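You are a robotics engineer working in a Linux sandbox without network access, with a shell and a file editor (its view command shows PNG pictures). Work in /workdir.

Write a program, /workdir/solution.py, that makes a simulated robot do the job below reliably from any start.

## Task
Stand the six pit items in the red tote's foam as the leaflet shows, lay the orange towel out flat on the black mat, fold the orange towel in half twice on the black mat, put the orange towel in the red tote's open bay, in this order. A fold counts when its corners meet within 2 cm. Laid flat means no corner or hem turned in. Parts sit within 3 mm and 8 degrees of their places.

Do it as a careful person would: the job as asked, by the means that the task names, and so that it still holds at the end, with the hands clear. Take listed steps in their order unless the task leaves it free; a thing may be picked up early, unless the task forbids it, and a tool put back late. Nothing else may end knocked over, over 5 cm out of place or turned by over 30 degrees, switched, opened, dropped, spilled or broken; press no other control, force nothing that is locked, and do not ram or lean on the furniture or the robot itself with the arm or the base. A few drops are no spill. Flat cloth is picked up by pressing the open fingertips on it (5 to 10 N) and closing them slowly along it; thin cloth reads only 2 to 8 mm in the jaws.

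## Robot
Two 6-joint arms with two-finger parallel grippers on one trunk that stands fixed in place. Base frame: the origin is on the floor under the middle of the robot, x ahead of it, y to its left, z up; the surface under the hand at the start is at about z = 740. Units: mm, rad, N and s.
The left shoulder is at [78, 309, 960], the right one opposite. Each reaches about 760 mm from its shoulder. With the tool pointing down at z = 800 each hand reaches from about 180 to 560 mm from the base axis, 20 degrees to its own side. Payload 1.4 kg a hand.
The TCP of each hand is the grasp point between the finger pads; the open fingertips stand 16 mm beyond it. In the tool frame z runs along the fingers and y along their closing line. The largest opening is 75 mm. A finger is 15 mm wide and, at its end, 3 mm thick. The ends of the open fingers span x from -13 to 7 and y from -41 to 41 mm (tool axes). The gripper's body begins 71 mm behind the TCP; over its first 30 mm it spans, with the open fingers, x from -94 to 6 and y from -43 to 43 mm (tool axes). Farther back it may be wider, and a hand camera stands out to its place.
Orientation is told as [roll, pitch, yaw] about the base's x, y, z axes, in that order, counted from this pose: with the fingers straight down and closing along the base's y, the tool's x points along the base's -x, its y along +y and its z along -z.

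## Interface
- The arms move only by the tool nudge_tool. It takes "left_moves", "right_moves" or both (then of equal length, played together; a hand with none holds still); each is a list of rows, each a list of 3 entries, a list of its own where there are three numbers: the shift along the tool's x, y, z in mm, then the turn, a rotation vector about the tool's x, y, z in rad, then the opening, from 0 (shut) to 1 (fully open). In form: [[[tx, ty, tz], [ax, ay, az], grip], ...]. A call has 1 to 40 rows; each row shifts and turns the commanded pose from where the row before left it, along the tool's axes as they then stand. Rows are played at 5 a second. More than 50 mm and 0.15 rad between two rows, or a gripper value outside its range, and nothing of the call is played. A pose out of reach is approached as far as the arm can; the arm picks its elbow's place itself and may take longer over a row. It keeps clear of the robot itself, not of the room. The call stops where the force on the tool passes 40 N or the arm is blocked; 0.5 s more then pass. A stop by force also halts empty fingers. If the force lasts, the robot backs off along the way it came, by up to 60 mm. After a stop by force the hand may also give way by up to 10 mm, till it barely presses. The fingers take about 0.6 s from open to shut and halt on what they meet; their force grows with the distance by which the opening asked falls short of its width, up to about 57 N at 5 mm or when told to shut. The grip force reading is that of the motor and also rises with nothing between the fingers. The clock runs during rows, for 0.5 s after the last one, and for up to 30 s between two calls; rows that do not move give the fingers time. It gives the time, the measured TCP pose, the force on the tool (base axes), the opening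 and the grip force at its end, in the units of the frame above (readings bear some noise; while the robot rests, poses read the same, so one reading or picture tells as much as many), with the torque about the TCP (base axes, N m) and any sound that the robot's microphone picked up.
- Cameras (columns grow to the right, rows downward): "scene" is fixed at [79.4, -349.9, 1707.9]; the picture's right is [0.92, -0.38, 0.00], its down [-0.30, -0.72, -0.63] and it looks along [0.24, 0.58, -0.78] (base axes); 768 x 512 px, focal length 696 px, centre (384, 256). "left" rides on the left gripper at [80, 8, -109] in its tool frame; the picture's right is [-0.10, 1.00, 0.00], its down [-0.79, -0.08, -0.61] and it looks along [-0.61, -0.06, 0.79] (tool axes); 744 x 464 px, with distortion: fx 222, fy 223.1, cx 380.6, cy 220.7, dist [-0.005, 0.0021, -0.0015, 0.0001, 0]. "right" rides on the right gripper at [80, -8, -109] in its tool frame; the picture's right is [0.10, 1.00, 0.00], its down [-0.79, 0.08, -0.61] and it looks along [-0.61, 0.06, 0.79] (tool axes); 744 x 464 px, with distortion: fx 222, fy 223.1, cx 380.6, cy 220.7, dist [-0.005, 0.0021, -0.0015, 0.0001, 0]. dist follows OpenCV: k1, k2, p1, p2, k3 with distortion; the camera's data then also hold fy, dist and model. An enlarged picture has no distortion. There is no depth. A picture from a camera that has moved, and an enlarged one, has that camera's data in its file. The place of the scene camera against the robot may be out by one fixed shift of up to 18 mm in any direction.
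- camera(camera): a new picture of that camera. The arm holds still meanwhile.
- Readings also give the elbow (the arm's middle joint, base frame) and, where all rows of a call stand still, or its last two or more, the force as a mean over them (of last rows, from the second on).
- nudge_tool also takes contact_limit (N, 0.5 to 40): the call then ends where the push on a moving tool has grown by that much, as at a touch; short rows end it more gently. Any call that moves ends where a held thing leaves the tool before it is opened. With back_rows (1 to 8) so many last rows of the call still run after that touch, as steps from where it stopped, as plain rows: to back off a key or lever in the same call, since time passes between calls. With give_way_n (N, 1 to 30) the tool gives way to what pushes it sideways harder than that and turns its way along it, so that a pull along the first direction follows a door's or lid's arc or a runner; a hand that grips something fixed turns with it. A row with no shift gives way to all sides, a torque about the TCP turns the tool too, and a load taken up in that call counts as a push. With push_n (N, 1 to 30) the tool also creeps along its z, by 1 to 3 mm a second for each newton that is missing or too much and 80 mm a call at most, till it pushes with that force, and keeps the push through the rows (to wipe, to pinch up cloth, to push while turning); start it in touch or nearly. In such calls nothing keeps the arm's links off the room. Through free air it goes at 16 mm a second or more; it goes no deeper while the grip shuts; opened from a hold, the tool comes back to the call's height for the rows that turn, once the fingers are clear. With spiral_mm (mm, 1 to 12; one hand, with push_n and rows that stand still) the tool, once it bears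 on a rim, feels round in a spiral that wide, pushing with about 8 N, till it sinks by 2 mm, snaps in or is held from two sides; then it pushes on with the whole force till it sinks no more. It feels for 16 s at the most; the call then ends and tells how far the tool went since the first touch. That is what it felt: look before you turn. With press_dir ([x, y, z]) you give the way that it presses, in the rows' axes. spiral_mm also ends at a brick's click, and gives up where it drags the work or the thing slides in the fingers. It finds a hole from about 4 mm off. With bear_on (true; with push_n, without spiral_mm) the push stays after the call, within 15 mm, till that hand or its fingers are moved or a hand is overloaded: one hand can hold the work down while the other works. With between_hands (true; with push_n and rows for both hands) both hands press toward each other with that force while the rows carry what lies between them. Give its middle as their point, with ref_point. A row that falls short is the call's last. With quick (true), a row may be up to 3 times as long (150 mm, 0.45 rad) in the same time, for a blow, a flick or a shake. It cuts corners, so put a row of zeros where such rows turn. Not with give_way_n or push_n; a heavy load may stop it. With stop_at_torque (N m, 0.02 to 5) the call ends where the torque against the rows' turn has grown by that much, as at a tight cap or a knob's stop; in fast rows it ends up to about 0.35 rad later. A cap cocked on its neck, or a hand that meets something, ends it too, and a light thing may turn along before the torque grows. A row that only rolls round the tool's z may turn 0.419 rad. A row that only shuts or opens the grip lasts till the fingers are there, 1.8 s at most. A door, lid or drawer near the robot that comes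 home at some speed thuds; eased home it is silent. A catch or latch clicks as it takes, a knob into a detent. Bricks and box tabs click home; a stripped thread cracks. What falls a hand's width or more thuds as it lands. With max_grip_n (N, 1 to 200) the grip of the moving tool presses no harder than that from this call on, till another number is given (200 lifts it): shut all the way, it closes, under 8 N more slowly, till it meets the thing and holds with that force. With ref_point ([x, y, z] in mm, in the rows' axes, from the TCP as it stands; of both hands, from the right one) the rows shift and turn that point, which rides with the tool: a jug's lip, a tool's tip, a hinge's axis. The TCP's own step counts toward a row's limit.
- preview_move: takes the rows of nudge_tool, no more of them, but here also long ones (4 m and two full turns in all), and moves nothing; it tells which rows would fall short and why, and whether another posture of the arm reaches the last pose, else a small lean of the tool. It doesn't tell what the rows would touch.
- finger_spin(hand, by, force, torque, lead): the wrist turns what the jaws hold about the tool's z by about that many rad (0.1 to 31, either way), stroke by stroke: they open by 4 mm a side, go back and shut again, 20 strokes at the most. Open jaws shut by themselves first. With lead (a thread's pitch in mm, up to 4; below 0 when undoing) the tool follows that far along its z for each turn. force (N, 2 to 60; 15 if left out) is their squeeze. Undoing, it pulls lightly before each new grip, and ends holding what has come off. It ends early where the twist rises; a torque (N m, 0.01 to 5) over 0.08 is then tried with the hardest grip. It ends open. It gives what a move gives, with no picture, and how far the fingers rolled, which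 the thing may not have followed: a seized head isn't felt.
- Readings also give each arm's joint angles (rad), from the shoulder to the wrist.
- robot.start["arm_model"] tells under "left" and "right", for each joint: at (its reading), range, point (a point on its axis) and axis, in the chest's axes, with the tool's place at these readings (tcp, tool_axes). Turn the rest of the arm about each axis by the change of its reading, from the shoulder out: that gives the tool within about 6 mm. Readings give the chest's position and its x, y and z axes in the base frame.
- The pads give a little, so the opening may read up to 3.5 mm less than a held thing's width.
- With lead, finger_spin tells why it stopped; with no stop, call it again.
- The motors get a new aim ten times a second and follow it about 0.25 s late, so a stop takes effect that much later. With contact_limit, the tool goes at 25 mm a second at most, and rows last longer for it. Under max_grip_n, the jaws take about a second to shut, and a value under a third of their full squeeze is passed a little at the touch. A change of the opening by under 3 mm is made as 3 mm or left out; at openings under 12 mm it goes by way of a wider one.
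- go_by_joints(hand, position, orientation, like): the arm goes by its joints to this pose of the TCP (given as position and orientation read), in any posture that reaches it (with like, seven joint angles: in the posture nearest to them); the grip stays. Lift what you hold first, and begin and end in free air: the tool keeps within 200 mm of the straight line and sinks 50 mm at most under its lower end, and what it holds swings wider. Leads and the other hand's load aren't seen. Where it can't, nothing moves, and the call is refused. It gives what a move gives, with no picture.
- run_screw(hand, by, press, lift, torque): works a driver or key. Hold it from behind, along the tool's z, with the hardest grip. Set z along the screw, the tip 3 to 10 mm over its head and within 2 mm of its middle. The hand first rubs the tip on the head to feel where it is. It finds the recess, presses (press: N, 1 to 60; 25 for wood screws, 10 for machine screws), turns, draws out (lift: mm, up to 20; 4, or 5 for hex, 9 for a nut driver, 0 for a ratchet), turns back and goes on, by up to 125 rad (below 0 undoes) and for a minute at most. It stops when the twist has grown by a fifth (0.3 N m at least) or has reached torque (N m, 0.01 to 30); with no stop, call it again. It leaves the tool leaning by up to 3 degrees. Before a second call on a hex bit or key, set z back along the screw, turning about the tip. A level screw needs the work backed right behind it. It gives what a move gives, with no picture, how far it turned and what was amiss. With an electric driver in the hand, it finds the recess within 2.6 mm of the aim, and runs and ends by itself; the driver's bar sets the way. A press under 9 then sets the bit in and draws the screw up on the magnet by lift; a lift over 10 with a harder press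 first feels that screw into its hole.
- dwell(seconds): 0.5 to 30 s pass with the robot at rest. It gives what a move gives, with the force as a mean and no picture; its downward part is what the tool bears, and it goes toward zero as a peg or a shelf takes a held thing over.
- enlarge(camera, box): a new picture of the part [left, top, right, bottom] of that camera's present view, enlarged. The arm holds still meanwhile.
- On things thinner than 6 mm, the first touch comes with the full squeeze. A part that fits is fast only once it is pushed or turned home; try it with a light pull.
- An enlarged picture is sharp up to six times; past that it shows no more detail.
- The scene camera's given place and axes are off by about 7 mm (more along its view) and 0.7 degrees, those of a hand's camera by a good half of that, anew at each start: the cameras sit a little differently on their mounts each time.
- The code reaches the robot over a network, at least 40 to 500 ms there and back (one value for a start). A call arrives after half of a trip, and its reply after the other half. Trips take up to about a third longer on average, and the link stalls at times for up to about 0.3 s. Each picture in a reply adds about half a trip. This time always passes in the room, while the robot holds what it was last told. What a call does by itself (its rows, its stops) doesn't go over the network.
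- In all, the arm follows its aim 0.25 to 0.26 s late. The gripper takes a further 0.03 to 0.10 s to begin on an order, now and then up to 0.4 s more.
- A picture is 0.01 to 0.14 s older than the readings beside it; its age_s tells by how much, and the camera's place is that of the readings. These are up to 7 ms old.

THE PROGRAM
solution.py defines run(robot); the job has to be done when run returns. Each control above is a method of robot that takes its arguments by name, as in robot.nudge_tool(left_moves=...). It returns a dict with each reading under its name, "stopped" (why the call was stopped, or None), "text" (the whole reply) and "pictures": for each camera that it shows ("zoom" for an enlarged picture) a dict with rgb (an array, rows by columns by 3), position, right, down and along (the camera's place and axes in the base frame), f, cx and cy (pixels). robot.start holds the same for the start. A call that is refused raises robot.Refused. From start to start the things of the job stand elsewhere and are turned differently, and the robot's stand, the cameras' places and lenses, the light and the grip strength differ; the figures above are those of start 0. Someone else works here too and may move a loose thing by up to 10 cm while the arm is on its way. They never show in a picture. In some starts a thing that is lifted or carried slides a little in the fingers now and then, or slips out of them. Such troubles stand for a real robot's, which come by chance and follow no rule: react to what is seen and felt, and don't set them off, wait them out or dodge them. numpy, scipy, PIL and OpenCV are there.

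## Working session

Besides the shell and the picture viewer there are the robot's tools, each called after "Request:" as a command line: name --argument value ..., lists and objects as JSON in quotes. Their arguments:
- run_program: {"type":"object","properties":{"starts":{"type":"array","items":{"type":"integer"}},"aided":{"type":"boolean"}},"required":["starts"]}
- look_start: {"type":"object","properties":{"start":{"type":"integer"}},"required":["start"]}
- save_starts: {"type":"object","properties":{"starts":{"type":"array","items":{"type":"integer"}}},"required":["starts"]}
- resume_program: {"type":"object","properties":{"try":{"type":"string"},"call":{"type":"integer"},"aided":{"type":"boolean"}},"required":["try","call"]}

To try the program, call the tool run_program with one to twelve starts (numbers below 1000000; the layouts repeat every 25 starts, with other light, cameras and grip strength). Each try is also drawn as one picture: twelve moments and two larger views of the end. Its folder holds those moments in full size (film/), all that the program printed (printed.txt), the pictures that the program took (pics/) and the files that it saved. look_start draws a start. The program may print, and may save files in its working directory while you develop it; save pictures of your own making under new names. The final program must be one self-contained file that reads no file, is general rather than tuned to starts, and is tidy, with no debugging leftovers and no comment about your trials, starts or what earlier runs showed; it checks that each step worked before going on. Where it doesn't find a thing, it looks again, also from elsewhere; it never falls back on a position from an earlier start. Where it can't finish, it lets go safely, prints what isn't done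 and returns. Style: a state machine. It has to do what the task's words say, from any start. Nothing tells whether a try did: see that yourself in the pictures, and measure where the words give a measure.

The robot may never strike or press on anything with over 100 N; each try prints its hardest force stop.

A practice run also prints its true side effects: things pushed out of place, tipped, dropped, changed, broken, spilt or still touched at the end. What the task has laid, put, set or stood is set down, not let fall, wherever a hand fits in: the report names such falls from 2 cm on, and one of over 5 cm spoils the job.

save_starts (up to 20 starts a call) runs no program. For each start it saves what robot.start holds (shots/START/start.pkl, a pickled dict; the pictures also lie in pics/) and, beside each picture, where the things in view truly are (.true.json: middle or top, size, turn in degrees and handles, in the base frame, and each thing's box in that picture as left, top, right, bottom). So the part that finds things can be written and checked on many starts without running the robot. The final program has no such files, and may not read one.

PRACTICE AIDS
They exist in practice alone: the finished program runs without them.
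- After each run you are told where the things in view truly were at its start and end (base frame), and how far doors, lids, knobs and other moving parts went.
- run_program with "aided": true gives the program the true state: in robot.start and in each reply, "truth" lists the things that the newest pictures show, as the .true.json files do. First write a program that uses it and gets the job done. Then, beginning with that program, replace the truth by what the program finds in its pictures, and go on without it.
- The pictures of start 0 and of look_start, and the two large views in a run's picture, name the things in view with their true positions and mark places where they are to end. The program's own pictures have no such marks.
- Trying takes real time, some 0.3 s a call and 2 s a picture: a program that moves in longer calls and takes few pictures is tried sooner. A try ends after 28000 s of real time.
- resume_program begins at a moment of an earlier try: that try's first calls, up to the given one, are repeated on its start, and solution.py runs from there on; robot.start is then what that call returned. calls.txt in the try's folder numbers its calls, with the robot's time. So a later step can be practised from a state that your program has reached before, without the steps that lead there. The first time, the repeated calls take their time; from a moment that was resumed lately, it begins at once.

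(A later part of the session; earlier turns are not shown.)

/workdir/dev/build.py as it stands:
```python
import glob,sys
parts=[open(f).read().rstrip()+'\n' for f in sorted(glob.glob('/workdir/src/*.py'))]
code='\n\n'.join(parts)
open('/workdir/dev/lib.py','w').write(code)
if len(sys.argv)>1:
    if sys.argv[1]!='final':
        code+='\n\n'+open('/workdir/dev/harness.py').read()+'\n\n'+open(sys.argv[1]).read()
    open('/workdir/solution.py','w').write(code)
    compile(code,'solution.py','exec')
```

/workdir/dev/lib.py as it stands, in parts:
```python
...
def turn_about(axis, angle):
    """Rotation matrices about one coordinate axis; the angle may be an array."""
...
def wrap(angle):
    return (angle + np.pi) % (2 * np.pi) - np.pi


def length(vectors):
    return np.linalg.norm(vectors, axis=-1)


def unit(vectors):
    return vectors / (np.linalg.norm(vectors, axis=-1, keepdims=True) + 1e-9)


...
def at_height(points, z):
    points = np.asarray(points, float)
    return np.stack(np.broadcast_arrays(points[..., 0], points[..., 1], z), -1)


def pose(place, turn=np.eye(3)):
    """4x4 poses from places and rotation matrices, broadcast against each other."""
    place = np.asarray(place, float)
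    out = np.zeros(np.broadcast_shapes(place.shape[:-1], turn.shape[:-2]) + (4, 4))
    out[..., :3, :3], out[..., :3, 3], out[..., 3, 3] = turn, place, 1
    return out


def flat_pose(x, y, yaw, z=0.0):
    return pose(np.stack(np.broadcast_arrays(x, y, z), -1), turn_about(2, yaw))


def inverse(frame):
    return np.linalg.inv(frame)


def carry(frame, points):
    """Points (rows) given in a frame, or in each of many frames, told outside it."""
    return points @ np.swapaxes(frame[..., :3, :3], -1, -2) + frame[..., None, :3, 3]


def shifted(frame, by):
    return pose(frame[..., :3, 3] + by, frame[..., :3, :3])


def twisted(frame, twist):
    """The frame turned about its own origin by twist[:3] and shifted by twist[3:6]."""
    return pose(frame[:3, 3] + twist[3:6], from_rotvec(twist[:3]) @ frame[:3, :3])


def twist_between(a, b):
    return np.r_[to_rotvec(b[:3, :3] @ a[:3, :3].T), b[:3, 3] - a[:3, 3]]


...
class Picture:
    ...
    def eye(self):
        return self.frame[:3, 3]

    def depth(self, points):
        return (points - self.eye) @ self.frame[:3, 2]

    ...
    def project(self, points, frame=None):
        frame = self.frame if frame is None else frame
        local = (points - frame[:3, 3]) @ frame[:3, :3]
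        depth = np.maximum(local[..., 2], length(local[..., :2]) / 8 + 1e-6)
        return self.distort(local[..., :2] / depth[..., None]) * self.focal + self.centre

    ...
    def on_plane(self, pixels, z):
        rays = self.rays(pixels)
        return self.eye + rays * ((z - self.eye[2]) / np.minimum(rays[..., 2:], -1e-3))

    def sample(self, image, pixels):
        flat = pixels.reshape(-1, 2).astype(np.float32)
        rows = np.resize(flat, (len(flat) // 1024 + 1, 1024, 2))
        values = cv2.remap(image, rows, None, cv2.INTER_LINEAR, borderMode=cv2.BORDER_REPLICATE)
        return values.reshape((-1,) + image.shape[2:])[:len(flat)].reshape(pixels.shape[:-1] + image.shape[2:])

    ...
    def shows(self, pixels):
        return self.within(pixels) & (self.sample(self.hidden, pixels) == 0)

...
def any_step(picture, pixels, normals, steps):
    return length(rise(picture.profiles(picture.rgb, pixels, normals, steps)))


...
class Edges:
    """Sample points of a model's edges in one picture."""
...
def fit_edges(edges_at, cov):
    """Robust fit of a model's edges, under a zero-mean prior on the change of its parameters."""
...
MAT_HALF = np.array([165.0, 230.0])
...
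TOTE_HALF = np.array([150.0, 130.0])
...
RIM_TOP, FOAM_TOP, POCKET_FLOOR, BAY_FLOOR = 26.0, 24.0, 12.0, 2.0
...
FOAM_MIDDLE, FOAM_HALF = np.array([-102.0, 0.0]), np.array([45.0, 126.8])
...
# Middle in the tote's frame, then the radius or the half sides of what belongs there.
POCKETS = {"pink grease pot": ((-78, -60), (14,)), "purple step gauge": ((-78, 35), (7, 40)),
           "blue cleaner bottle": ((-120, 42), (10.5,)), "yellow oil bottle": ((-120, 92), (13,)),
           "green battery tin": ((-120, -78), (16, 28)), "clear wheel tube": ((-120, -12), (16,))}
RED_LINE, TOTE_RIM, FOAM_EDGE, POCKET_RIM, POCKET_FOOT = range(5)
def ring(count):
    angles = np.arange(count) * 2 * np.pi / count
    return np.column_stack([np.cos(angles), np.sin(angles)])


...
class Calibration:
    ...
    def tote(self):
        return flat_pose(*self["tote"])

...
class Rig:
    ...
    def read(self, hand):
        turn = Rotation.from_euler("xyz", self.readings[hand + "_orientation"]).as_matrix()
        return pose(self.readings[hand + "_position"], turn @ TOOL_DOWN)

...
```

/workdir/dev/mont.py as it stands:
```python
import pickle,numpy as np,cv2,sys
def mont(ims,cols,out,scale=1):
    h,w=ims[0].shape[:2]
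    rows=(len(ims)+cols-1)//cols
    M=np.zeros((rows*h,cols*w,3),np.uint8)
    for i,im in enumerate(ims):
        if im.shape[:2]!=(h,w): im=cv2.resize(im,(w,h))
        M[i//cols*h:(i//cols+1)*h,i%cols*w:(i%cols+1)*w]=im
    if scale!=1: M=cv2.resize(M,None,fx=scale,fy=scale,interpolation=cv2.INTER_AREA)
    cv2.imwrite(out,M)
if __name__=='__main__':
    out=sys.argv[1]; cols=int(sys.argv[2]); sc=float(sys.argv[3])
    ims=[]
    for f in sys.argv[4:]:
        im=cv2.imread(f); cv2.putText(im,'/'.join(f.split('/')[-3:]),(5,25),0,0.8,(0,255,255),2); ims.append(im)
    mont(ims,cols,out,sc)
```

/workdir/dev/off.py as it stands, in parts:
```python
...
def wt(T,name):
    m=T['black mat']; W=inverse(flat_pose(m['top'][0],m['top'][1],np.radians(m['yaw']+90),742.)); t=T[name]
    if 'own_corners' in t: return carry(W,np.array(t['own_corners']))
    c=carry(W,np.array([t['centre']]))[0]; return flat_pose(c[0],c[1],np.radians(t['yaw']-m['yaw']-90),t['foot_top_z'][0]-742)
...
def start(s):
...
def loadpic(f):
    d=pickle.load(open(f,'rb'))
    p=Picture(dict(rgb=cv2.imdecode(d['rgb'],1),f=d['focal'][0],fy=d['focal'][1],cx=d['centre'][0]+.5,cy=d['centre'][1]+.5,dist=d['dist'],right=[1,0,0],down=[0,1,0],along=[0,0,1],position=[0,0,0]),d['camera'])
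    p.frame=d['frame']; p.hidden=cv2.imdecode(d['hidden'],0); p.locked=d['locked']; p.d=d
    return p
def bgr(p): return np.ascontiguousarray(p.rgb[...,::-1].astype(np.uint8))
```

View /tmp/m.png

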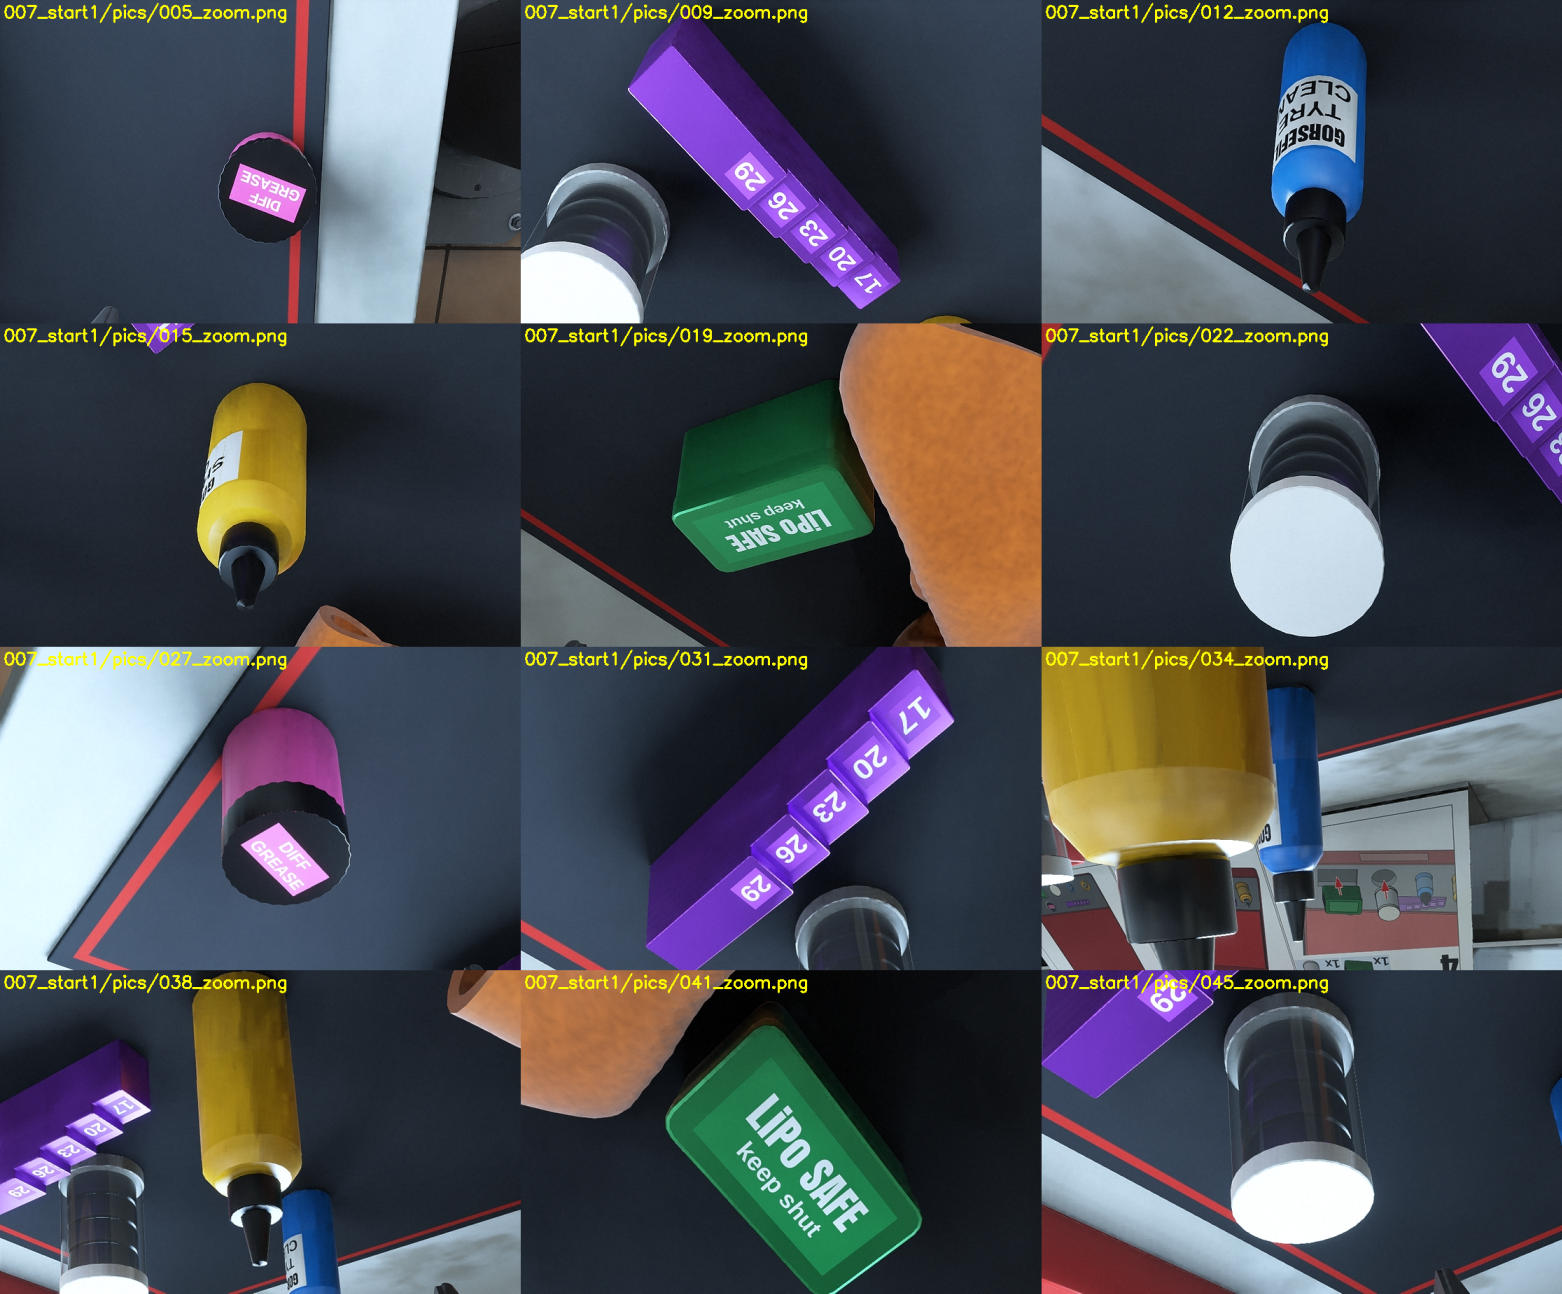

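```bash
cd /workdir && cat > src/35_finding.py <<'EOF'
# ---------------------------------------------------------------- finding the six items

WORK_LOW, WORK_HIGH = np.array([-195.0, -540.0]), np.array([195.0, 320.0])


def turned(*sections):
    return np.vstack([at_height(ring(32) * radius, z) for radius, z in sections])


def boxed(half, low, high, y=0.0, rounding=0.2):
    quarters = ring(32).reshape(4, 8, 2)
    corners = (np.sign(quarters[:, 1:2]) * np.subtract(half, rounding) + rounding * quarters).reshape(-1, 2)
    return np.vstack([at_height(corners + [0, y], z) for z in (low, high)])


@dataclass
class Item:
    """An item as convex parts about the middle of its foot, turned as it stands in its pocket."""
    name: str
    hues: tuple         # degrees, then the least saturation; empty for white
    coloured: list
    dark: list
    grip_height: float
    symmetry: int       # how many turns about its axis leave it alike

    def __post_init__(self):
        self.middle, self.half = POCKETS[self.name]
        self.points = np.vstack(self.coloured + self.dark)
        self.height = self.points[:, 2].max()
        self.round = len(self.half) == 1

    def resting_poses(self, tipped):
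        """Its poses on a level surface at the origin, upright first, with the span of distinct yaws."""
        quarter = np.pi / 2
        turns = [np.eye(3), turn_about(1, quarter)]
        turns += [turn_about(1, -quarter)] if self.symmetry == 1 else []
        turns += [turn_about(0, quarter)] if self.symmetry == 2 else []
        turns += [turn_about(1, np.pi)] if self.height < 50 else []
        poses = []
        for turn in turns if tipped else turns[:1]:
            points = self.points @ turn.T
            low, high = points.min(0), points.max(0)
            span = 2 * np.pi / (self.symmetry if abs(turn[2, 2]) > 0.5 else 1)
            poses.append((pose(-at_height((low + high) / 2, low[2]), turn), span))
        return poses


ITEMS = {item.name: item for item in [
    Item("pink grease pot", (292, 337, 0.3), [turned((14, 0), (14, 26))], [turned((14, 26), (14, 35))], 30, 24),
    Item("purple step gauge", (245, 290, 0.35),
         [boxed((7, 20), 0, 29, -20)] + [boxed((7, 5), 0, 26 - 3 * i, 5 + 10 * i) for i in range(4)], [], 31, 1),
    Item("blue cleaner bottle", (195, 230, 0.6), [turned((10.5, 0), (10.5, 45), (7.6, 52))],
         [turned((5.5, 52), (5.5, 60)), turned((3, 60), (1, 72))], 46, 24),
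    Item("yellow oil bottle", (35, 66, 0.5), [turned((13, 0), (13, 51), (9.4, 57))],
         [turned((5.5, 57), (5.5, 66)), turned((3, 66), (1, 78))], 50, 24),
    Item("green battery tin", (120, 185, 0.35), [boxed((16, 28), 0, 34, rounding=4)], [], 32, 2),
    Item("clear wheel tube", (), [turned((16, 0), (16, 4)), turned((16, 44), (16, 48))],
         [turned((13, 4), (13, 44))], 42, 24)]}


def likeness(picture, hues):
    """How much each pixel has the colour, from 0 to 1."""
    hue, saturation, value = cv2.split(cv2.cvtColor(cv2.GaussianBlur(picture.rgb, (0, 0), 0.8), cv2.COLOR_RGB2HSV))
    if not hues:
        mat = picture.project(at_height(np.random.default_rng(0).uniform(-1, 1, (3000, 2)) * MAT_HALF, 0.0))
        mat = picture.sample(value, mat)[picture.shows(mat)]
        dark = np.percentile(mat, 35) if len(mat) > 20 else 50
        return np.float32(np.clip((value * (1 - saturation) - dark) / (20 + 1.2 * dark) - 0.3, 0, 1) * (saturation < 0.4))
    first, last, least = hues
    return np.float32(((hue > first) & (hue < last)) * np.clip((saturation - least) / 0.12 + 0.5, 0, 1)
                      * np.clip(saturation * value / 10 - 0.8, 0, 1))


def silhouette(picture, item, frame):
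    """Points of the item on its visible outline, and the outline's normals in the picture."""
    parts = item.coloured + item.dark
    hulls = []
    for part in parts:
        pixels = picture.project(carry(frame, part))
        order = cv2.convexHull(np.float32(pixels), returnPoints=False).ravel()
        order = np.r_[order, order[0]]
        hulls.append((part[order], pixels[order], unit(np.diff(pixels[order], axis=0))[:, ::-1] * [1, -1]))
    ranges = [length(carry(frame, part).mean(0) - picture.eye) for part in parts]
    spacing = max(3.0, 2.5 * picture.focal[0] / ranges[0])
    points, normals = [], []
    for i, (corners, pixels, outward) in enumerate(hulls):
        way = np.r_[0, np.cumsum(length(np.diff(pixels, axis=0)))]
        stops = np.arange(spacing / 2, way[-1], spacing)
        local = np.column_stack([np.interp(stops, way, column) for column in corners.T])
        at = picture.project(carry(frame, local))
        seen = picture.shows(at)
        for j, (_, other, other_outward) in enumerate(hulls):
            if j != i and (ranges[j] < ranges[i] or not item.dark):
                seen &= np.sum((at[:, None] - other[:-1]) * other_outward, -1).max(1) > 0.5
        points.append(local[seen])
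        normals.append(outward[np.searchsorted(way, stops) - 1][seen])
    return np.vstack(points), np.vstack(normals)


def fit_item(picture, item, frame, cov):
    """The item's pose refined on its outline; cov is the doubt of a twist about its middle."""
    middle = frame @ pose([0, 0, item.height / 2])

    def moved(change):
        return twisted(middle, change) @ pose([0, 0, -item.height / 2])

    def edges_at(change):
        points, normals = silhouette(picture, item, moved(change))
        noise = max(1.0, 0.3 * picture.focal[0] / length(middle[:3, 3] - picture.eye))
        return [Edges(lambda d: picture.project(carry(moved(d), points)), normals,
                      lambda *where: any_step(picture, *where), noise)]

    fit = fit_edges(edges_at, cov)
    return moved(fit.change), fit


def colour_spots(picture, colour, z, size):
    """Places in the work area, at height z, that stand out by the colour; the clearest first."""
    cell = 3.0
    grid = np.stack(np.meshgrid(*(np.arange(a - 45, b + 45, cell) for a, b in zip(WORK_LOW, WORK_HIGH))), -1)
    pixels = picture.project(at_height(grid, z))
    view = np.float32(picture.sample(colour, pixels) * picture.shows(pixels))
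    spots = cv2.GaussianBlur(view, (0, 0), size / cell / 4) - cv2.GaussianBlur(view, (0, 0), size / cell / 1.6)
    peaks = (spots == cv2.dilate(spots, np.ones((15, 15)))) & (spots > 0.08)
    peaks &= ((grid > WORK_LOW) & (grid < WORK_HIGH)).all(-1)
    return grid[peaks][np.argsort(-spots[peaks])]


def match_colour(picture, colour, item, frame, reach):
    """Slides the item's coloured shape over the picture; gives the best pose and how well it agrees."""
    middle = carry(frame, np.vstack(item.coloured)).mean(0)
    at = picture.project(middle)
    step = max(1.0, picture.focal[0] / max(picture.depth(middle), 40))
    parts = [(carry(frame, part), i < len(item.coloured)) for i, part in enumerate(item.coloured + item.dark)]
    half = int(min(abs(picture.project(carry(frame, item.points)) - at).max() / step, 90)) + 5
    shape = np.zeros((2 * half + 1,) * 2, np.uint8)
    for points, coloured in sorted(parts, key=lambda part: -length(part[0].mean(0) - picture.eye)):
        corners = np.int32(((picture.project(points) - at) / step + half) * 16)
        cv2.fillConvexPoly(shape, cv2.convexHull(corners), int(coloured), shift=4)
    rim = cv2.dilate(shape, np.ones((9, 9))) - shape
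    pixels = at + step * (np.moveaxis(np.indices((2 * (half + reach) + 1,) * 2)[::-1], 0, -1) - half - reach)
    seen = np.float32(picture.shows(pixels))
    window = picture.sample(colour, pixels) * seen
    inside, around, area = (cv2.matchTemplate(image, np.float32(mask), cv2.TM_CCORR)
                            for image, mask in ((window, shape), (window, rim), (seen, shape)))
    agreement = inside / (0.6 * area + 0.4 * shape.sum() + 1.5 * around + 1)
    best = np.unravel_index(agreement.argmax(), agreement.shape)
    found = picture.on_plane(at + step * (np.array(best[::-1]) - reach), middle[2])
    return agreement[best], shifted(frame, found - middle)


def ground_height(tote, place):
    """Height of the surface under a place: mat, foam or bay."""
    local = carry(inverse(tote), at_height(place, 0.0)[None])[0, :2]
    if (abs(local - FOAM_MIDDLE) < FOAM_HALF + 3).all():
        return FOAM_TOP
    return BAY_FLOOR if (abs(local) < TOTE_HALF).all() else 0.0


def find_item(picture, item, tote, tipped=False):
    """How sure it is (0 to 1) that the picture shows the item, and its pose on the mat or the tote."""
    colour = likeness(picture, item.hues)
    matches = []
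    for face, (rest, span) in enumerate(item.resting_poses(tipped)):
        heights = carry(rest, np.vstack(item.coloured))[:, 2]
        spots = colour_spots(picture, colour, heights.mean() if item.hues else heights.max() - 2, 30)
        for spot in spots[:3 if item.hues else 8]:
            tries = [match_colour(picture, colour, item, flat_pose(*spot, yaw, ground_height(tote, spot)) @ rest, 28)
                     for yaw in np.arange(0, span - 0.1, np.radians(10))]
            agreement, frame = max(tries, key=lambda match: match[0])
            matches.append((match_colour(picture, colour, item, frame, 6), 0.8 if face else 1.0))
    found = [(0.0, None)]
    for (agreement, frame), likely in sorted(matches, key=lambda match: -match[0][0] * match[1])[:3]:
        if agreement > 0.2:
            frame, fit = fit_item(picture, item, frame, np.diag(np.square([0.003, 0.003, 0.08, 2.5, 2.5, 0.3])))
            found.append((likely * np.sqrt(agreement * fit.share), frame))
    return max(found, key=lambda match: match[0])
EOF
python3 dev/build.py && cat > dev/t_item.py <<'EOF'
from off import *
def truth(T,n):
    F=wt(T,n); return F@flat_pose(0,0,np.pi/2)
def draw(im,p,item,F,col):
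    pts,nr=silhouette(p,item,F)
    for u in p.project(carry(F,pts)): cv2.circle(im,(int(round(u[0])),int(round(u[1]))),1,col,-1)
if __name__=='__main__':
  ims=[]
  names=list(ITEMS)
  for i,k in enumerate([4,7,10,13,16,19,23,26,29,32,35,38]):
    p=loadpic(glob.glob(f'../runs/007_start1/p{k:03d}_*.pkl')[0]); n=names[i%6]; it=ITEMS[n]
    t=time.time(); s,F=find_item(p,it,p.d['tote']); t=time.time()-t
    Ft=truth(p.d['truth'],n); im=bgr(p)
    if F is not None:
        draw(im,p,it,F,(0,255,0)); d=twist_between(Ft,F); print(n,round(s,2),d[3:].round(1),np.degrees(d[2]).round(1),round(t,2))
    ims.append(im)
  mont(ims,3,'/tmp/m.png',0.8)
EOF
cd dev && python3 t_item.py
```

```text
pink grease pot 0.67 [-0.9  0.6  0. ] -71.4 0.07
purple step gauge 0.9 [ 0.3 -0.2  0.1] -0.4 0.51
blue cleaner bottle 0.54 [0.9 0.9 0.2] -62.1 0.05
yellow oil bottle 0.73 [-0.1  0.7  0. ] -141.1 0.04
green battery tin 0.55 [ 0.   0.4 -0.2] 2.3 0.26
clear wheel tube 0.82 [ 0.2 -0.3  0.4] 44.8 0.06
pink grease pot 0.8 [-1.6  1.3  0.2] -70.6 0.04
purple step gauge 0.88 [ 0.3 -0.2 -0. ] -0.3 0.46
blue cleaner bottle 0.41 [-16.    8.3   0.2] -61.9 0.08
yellow oil bottle 0.7 [ 0.5 -0.1  0.2] -139.9 0.1
green battery tin 0.7 [ 0.3  0.1 -0.6] -0.1 0.26
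clear wheel tube 0.68 [ 0.6 -0.2  0.2] 43.9 0.18
```

View /tmp/m.png

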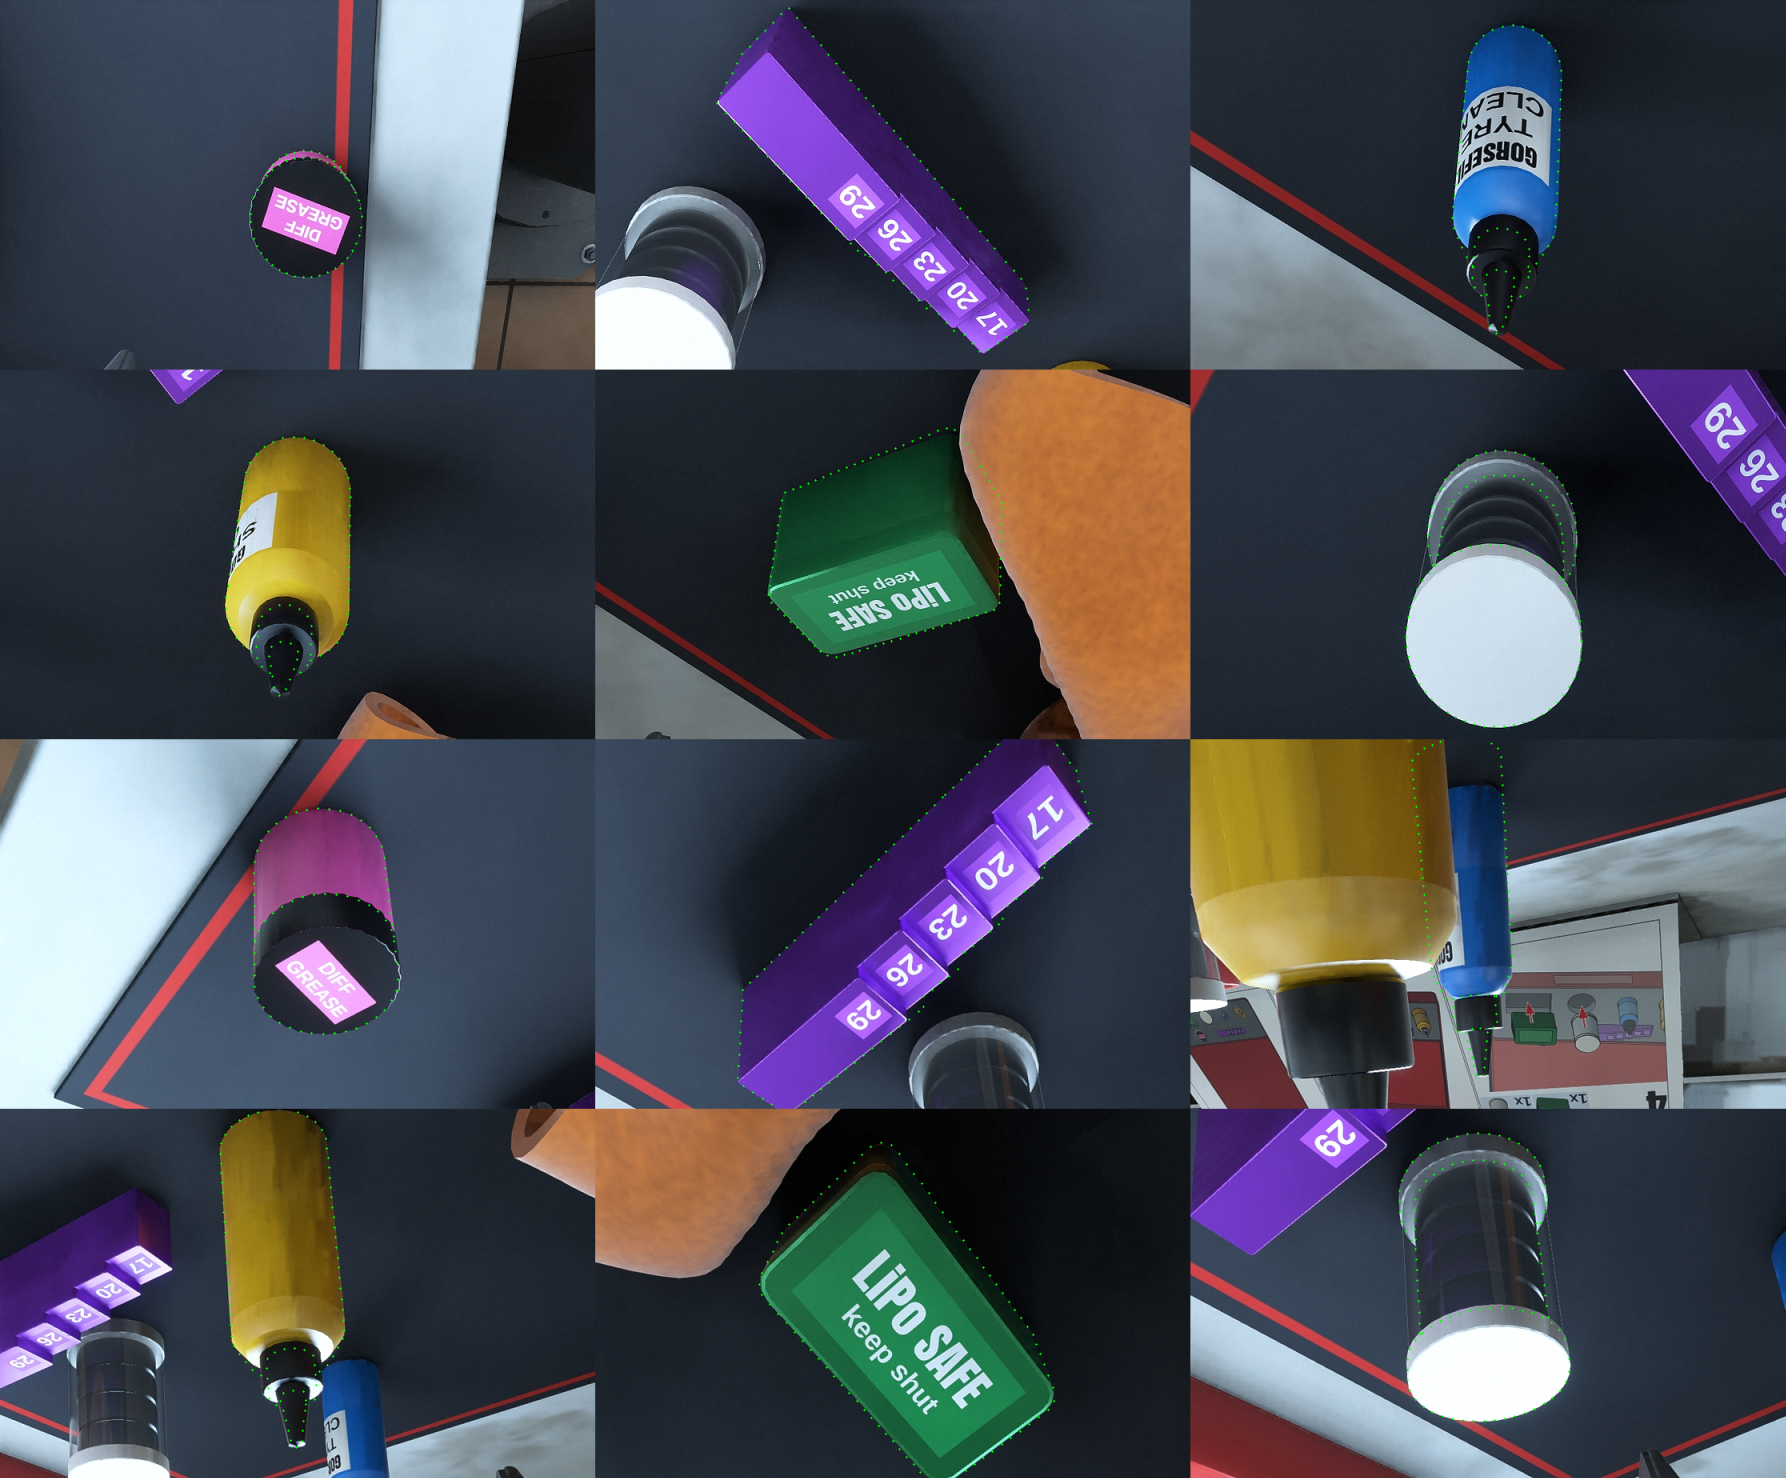

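```bash
cd /workdir/dev && cat > t_shape.py <<'EOF'
from t_item import *
names=list(ITEMS); ims=[]
for i,k in enumerate([4,7,10,13,16,19,23,26,29,32,35,38]):
    if k in (4,29,7,35): continue
    p=loadpic(glob.glob(f'../runs/007_start1/p{k:03d}_*.pkl')[0]); n=names[i%6]; it=ITEMS[n]
    s,F=find_item(p,it,p.d['tote'])
    u=p.project(carry(F,it.points)); c=(u.min(0)+u.max(0))/2; h=(u.max(0)-u.min(0)).max()/2+10
    sc=300/h; M=np.array([[sc,0,300-c[0]*sc],[0,sc,300-c[1]*sc]])
    im=cv2.warpAffine(np.uint8(255*(bgr(p)/255.)**.6),M,(600,600),flags=cv2.INTER_CUBIC)
    pts,nr=silhouette(p,it,F)
    for u in p.project(carry(F,pts)):
        u=M@np.r_[u,1]; cv2.circle(im,(int(round(u[0])),int(round(u[1]))),1,(0,0,255),-1)
    ims.append(im)
mont(ims,4,'/tmp/m.png',0.83)
EOF
python3 t_shape.py
```

```text
(no output)
```

View /tmp/m.png

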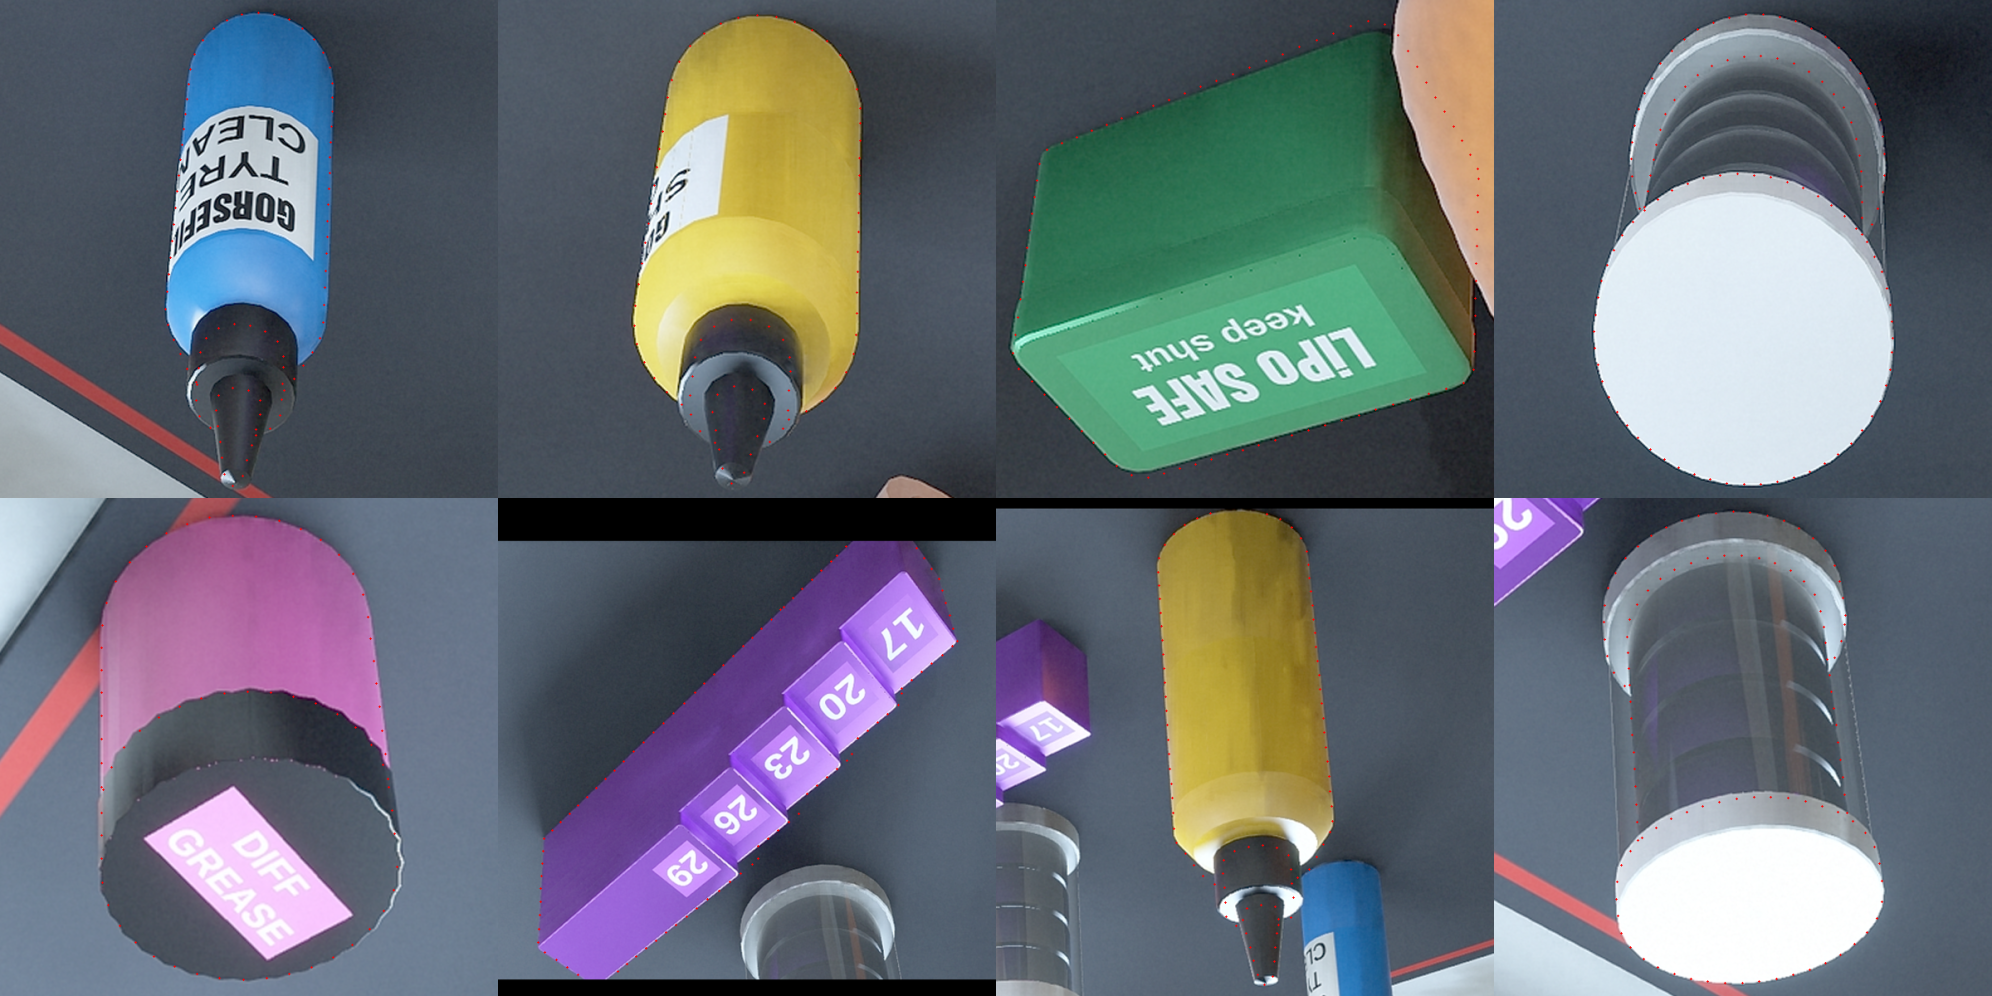

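```bash
cd /workdir/dev && cat > t_shape2.py <<'EOF'
from t_item import *
from scipy.optimize import minimize
def bottle(n,R,H):
    return lambda v: Item(n,(),[turned((R-v[7],0),(R,v[7]),(R,v[0]),(v[1],v[2]))],[turned((v[3],v[8]),(v[3],v[4])),turned((v[5],v[4]),(v[6],H))],0,24)
M={'pink grease pot':(lambda v:Item('pink grease pot',(),[turned((v[0]-v[3],0),(v[0],v[3]),(v[0],v[1]))],[turned((v[2],v[1]),(v[2],35))],0,24),[14,27,14,.5],[4,23]),
'purple step gauge':(lambda v:Item('purple step gauge',(),[boxed((7,40-2*v[0]),0,29,-2*v[0])]+[boxed((7,v[0]/2),0,17+3*i,40-v[0]*(i+.5)) for i in range(4)],[],0,1),[11],[7,26]),
'blue cleaner bottle':(bottle('blue cleaner bottle',10.5,72),[45,7.6,52,6.5,60,3.5,1.3,.5,52],[10]),
'yellow oil bottle':(bottle('yellow oil bottle',13,78),[51,9.4,57,6.5,66,3.5,1.3,.5,58],[13,32]),
'green battery tin':(lambda v:Item('green battery tin',(),[boxed((16-v[0],28-v[0]),0,v[1],rounding=v[2]),boxed((16,28),v[1],34,rounding=v[2])],[],0,2),[.5,26,4.5],[16,35]),
'clear wheel tube':(lambda v:Item('clear wheel tube',(),[turned((v[3],0),(v[3],v[0])),turned((v[3],v[1]),(v[3],48))],[turned((v[2],v[0]),(v[2],v[1]))],0,24),[5,43,13,16],[19,38])}
for n,(mk,v0,ks) in M.items():
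    P=[loadpic(glob.glob(f'../runs/007_start1/p{k:03d}_*.pkl')[0]) for k in ks]
    Fs=[find_item(p,ITEMS[n],p.d['tote'])[1] for p in P]
    if 'tin' in n: Fs[0]=Fs[1]
    x=np.r_[v0,np.zeros(3*len(P))]
    for sig in(2.5,1.2):
        G=[]
        for p in P:
            b=cv2.GaussianBlur(np.sqrt(p.rgb),(0,0),sig); G.append((cv2.Sobel(b,-1,1,0),cv2.Sobel(b,-1,0,1)))
        def f(x):
            it=mk(x); c=0
            for j,(p,F,(gx,gy)) in enumerate(zip(P,Fs,G)):
                d=x[len(v0)+3*j:][:3]; F=F@flat_pose(d[0],d[1],d[2]/30*(not it.round))
                pts,nr=silhouette(p,it,F); u=p.project(carry(F,pts))
                g=length(p.sample(gx,u)*nr[:,:1]+p.sample(gy,u)*nr[:,1:]); c-=np.sqrt(g).mean() if len(g) else 0
            return c+.004*np.sum((x[:len(v0)]-v0)**2)
        x=minimize(f,x,method='Powell',bounds=[(a-1.5,a+1.5) for a in x],options=dict(maxiter=5,xtol=.02)).x
    print(n,x.round(1))
EOF
time python3 t_shape2.py
```

```text
pink grease pot [14.1 25.8 14.1  0.4 -0.1  0.   2.3  0.   0.1  2.3]
purple step gauge [11.1  0.   0.   0.   0.   0.   0. ]
blue cleaner bottle [45.4  6.9 51.7  7.  59.   3.8  1.9  1.  50.6 -0.6 -0.3  3. ]
yellow oil bottle [51.3  9.3 55.7  6.9 64.5  4.   1.5  0.7 56.5 -0.1 -0.1  2.  -0.4  0.3  2. ]
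green battery tin [ 0.3 25.8  4.4  0.   0.1 -0.   0.2  0.3  0.2]
clear wheel tube [ 5.2 43.3 12.8 16.   0.1  0.1  2.9 -0.   0.   2.9]
real	0m10.781s
user	0m12.081s
sys	0m0.080s
```

```bash
cd /workdir && python3 - <<'EOF'
s=open('src/35_finding.py').read()
a=s.index('ITEMS = {'); b=s.index('def likeness')
s=s[:a]+'''ITEMS = {item.name: item for item in [
    Item("pink grease pot", (292, 337, 0.3), [turned((14, 0), (14, 26))], [turned((14, 26), (14, 35))], 30, 24),
    Item("purple step gauge", (245, 290, 0.35),
         [boxed((7, 18), 0, 29, -22)] + [boxed((7, 5.5), 0, 26 - 3 * i, 1.5 + 11 * i) for i in range(4)], [], 31, 1),
    Item("blue cleaner bottle", (195, 230, 0.6), [turned((10.5, 0.4), (10.5, 45), (7, 51))],
         [turned((7, 51), (7, 59)), turned((3.9, 59), (1.6, 72))], 44, 24),
    Item("yellow oil bottle", (35, 66, 0.5), [turned((13, 0.4), (13, 51), (9.3, 56))],
         [turned((7, 56.5), (7, 65)), turned((3.9, 65), (1.6, 78))], 49, 24),
    Item("green battery tin", (120, 185, 0.35),
         [boxed((15.7, 27.7), 0, 26, rounding=4.4), boxed((16, 28), 26, 34, rounding=4.4)], [], 32, 2),
    Item("clear wheel tube", (), [turned((16, 0), (16, 5)), turned((16, 43), (16, 48))],
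         [turned((12.8, 5), (12.8, 43))], 42, 24)]}


'''+s[b:]
open('src/35_finding.py','w').write(s)
EOF
python3 dev/build.py; cd dev; cat > t_coarse.py <<'EOF'
from t_item import *
R={n:[] for n in ITEMS}
for s in range(32):
    rig,pics,T=start(s)
    for p in pics:
        if not p.locked: continue
        for n,it in ITEMS.items():
            c,F=find_item(p,it,rig.calibration.tote)
            Ft=truth(T,n) if n in T else None
            vis=Ft is not None and p.shows(p.project(carry(Ft,it.points))).mean()>.8
            ok=False
            if F is not None and Ft is not None:
                d=twist_between(Ft,F); ok=length(d[3:5])<15 and (it.round or abs(wrap(d[2]*it.symmetry))<.35)
            R[n].append((c,ok,vis,s,p.camera[0]))
for n,r in R.items():
    print(n,'good',np.percentile([a[0] for a in r if a[1]],[0,10,50,90]).round(2),sum(a[1] for a in r))
    print('   bad',[(round(float(a[0]),2),a[3],a[4],int(a[2])) for a in sorted(r,reverse=True) if not a[1] and (a[0]>0 or a[2])])
EOF
time python3 t_coarse.py
```

```text
pink grease pot good [0.25 0.57 0.72 0.82] 78
   bad [(0.56, 19, 's', 0), (0.34, 25, 's', 1), (0.23, 6, 'l', 0), (0.0, 27, 'r', 1), (0.0, 26, 's', 1), (0.0, 24, 'r', 1), (0.0, 22, 's', 1)]
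purple step gauge good [0.41 0.59 0.7  0.84] 56
   bad [(0.77, 25, 's', 0), (0.75, 4, 'l', 1), (0.74, 28, 'l', 1), (0.73, 19, 'l', 1), (0.66, 19, 's', 1), (0.65, 1, 'r', 0), (0.63, 13, 's', 1), (0.62, 24, 'l', 1), (0.62, 14, 's', 1), (0.6, 3, 's', 1), (0.59, 29, 'l', 1), (0.58, 31, 'l', 1), (0.57, 14, 'r', 1), (0.56, 19, 'r', 1), (0.55, 0, 'l', 1), (0.55, 28, 's', 1), (0.54, 21, 's', 1), (0.53, 11, 'r', 1), (0.53, 21, 'r', 1), (0.52, 6, 'r', 1), (0.51, 29, 's', 1), (0.51, 2, 'l', 1), (0.51, 16, 's', 1), (0.5, 18, 'r', 1), (0.48, 24, 's', 1), (0.47, 7, 'r', 1), (0.46, 31, 'r', 1), (0.44, 8, 's', 1), (0.43, 18, 's', 1), (0.4, 13, 'l', 0), (0.36, 17, 'r', 1), (0.18, 4, 's', 1), (0.0, 8, 'r', 1)]
blue cleaner bottle good [0.31 0.48 0.65 0.78] 76
   bad [(0.55, 3, 's', 1), (0.5, 19, 's', 1)]
yellow oil bottle good [0.42 0.53 0.66 0.82] 75
   bad [(0.79, 19, 'r', 1), (0.72, 19, 's', 1), (0.56, 19, 'l', 1), (0.46, 22, 'r', 0), (0.23, 5, 'l', 0), (0.0, 21, 'l', 1), (0.0, 3, 's', 1)]
green battery tin good [0.38 0.56 0.77 0.87] 68
   bad [(0.83, 19, 'r', 1), (0.72, 19, 'l', 1), (0.71, 18, 'r', 0), (0.71, 22, 'l', 0), (0.69, 19, 's', 1), (0.57, 3, 's', 1), (0.52, 1, 'l', 1), (0.51, 7, 's', 1), (0.48, 26, 'r', 1), (0.45, 12, 's', 1), (0.43, 8, 'r', 1), (0.39, 7, 'r', 1), (0.34, 21, 'r', 0)]
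clear wheel tube good [0.52 0.6  0.75 0.83] 74
   bad [(0.86, 19, 'l', 1), (0.83, 19, 'r', 1), (0.56, 19, 's', 1), (0.43, 4, 'r', 0), (0.41, 3, 'l', 0), (0.41, 7, 'r', 0), (0.39, 21, 'l', 0), (0.38, 17, 'l', 0), (0.37, 0, 'r', 0), (0.37, 14, 's', 0), (0.36, 20, 'l', 0), (0.34, 12, 'l', 0), (0.34, 4, 'l', 0), (0.34, 2, 'r', 0), (0.33, 24, 'r', 0), (0.3, 18, 'l', 0), (0.3, 27, 'r', 0), (0.3, 11, 'r', 0), (0.28, 29, 'l', 0), (0.27, 11, 'l', 0), (0.22, 16, 'l', 0), (0.22, 23, 'l', 0)]
real	0m47.114s
user	1m11.048s
sys	0m0.244s
```

```bash
cd /workdir/dev; cat > /tmp/a.py <<'EOF'
import sys; sys.path.insert(0,'/workdir/dev')
from t_item import *
rig,pics,T=start(19); ims=[]
print(T['black mat'],rig.calibration['tote'],inverse(rig.calibration.base)[:3,3])
for p in pics:
    im=bgr(p)
    for n,it in ITEMS.items():
        c,F=find_item(p,it,rig.calibration.tote)
        if F is not None: draw(im,p,it,F,(0,255,0)); print(p.camera,n,round(c,2),F[:3,3].round(),truth(T,n)[:3,3].round())
    ims.append(im)
mont(ims,3,'/tmp/m.png',.8)
EOF
python3 /tmp/a.py
```

```text
{'name': 'black mat', 'top': [385.0, 410.0, 742.0], 'size': [460.0, 330.0], 'yaw': -90.0} [ -36.05780781 -394.16879378   -0.03924317] [407.04203113 410.39008939 742.26914454]
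scene pink grease pot 0.56 [ 47. -72.  -0.] [ 71. -74.   0.]
scene purple step gauge 0.66 [-136.  -54.   -0.] [-113.  -55.    0.]
scene blue cleaner bottle 0.5 [-95.   5.  -0.] [-68.   8.   0.]
scene yellow oil bottle 0.72 [ -94. -177.   -0.] [ -70. -177.    0.]
scene green battery tin 0.69 [ -24. -142.   -0.] [   0. -143.    0.]
scene clear wheel tube 0.56 [-152. -140.    0.] [-127. -140.    0.]
left pink grease pot 0.74 [ 60. -81.  -0.] [ 71. -74.   0.]
left purple step gauge 0.73 [-125.  -56.   -0.] [-113.  -55.    0.]
left blue cleaner bottle 0.49 [-75.   8.  -0.] [-68.   8.   0.]
left yellow oil bottle 0.56 [ -87. -179.   -0.] [ -70. -177.    0.]
left green battery tin 0.72 [ -14. -148.   -0.] [   0. -143.    0.]
left clear wheel tube 0.86 [-143. -139.    0.] [-127. -140.    0.]
right pink grease pot 0.63 [ 61. -77.   0.] [ 71. -74.   0.]
right purple step gauge 0.56 [-128.  -59.   -0.] [-113.  -55.    0.]
right blue cleaner bottle 0.54 [-78.  11.  -0.] [-68.   8.   0.]
right yellow oil bottle 0.79 [ -86. -176.   -0.] [ -70. -177.    0.]
right green battery tin 0.83 [ -15. -146.   -0.] [   0. -143.    0.]
right clear wheel tube 0.83 [-143. -137.    0.] [-127. -140.    0.]
```

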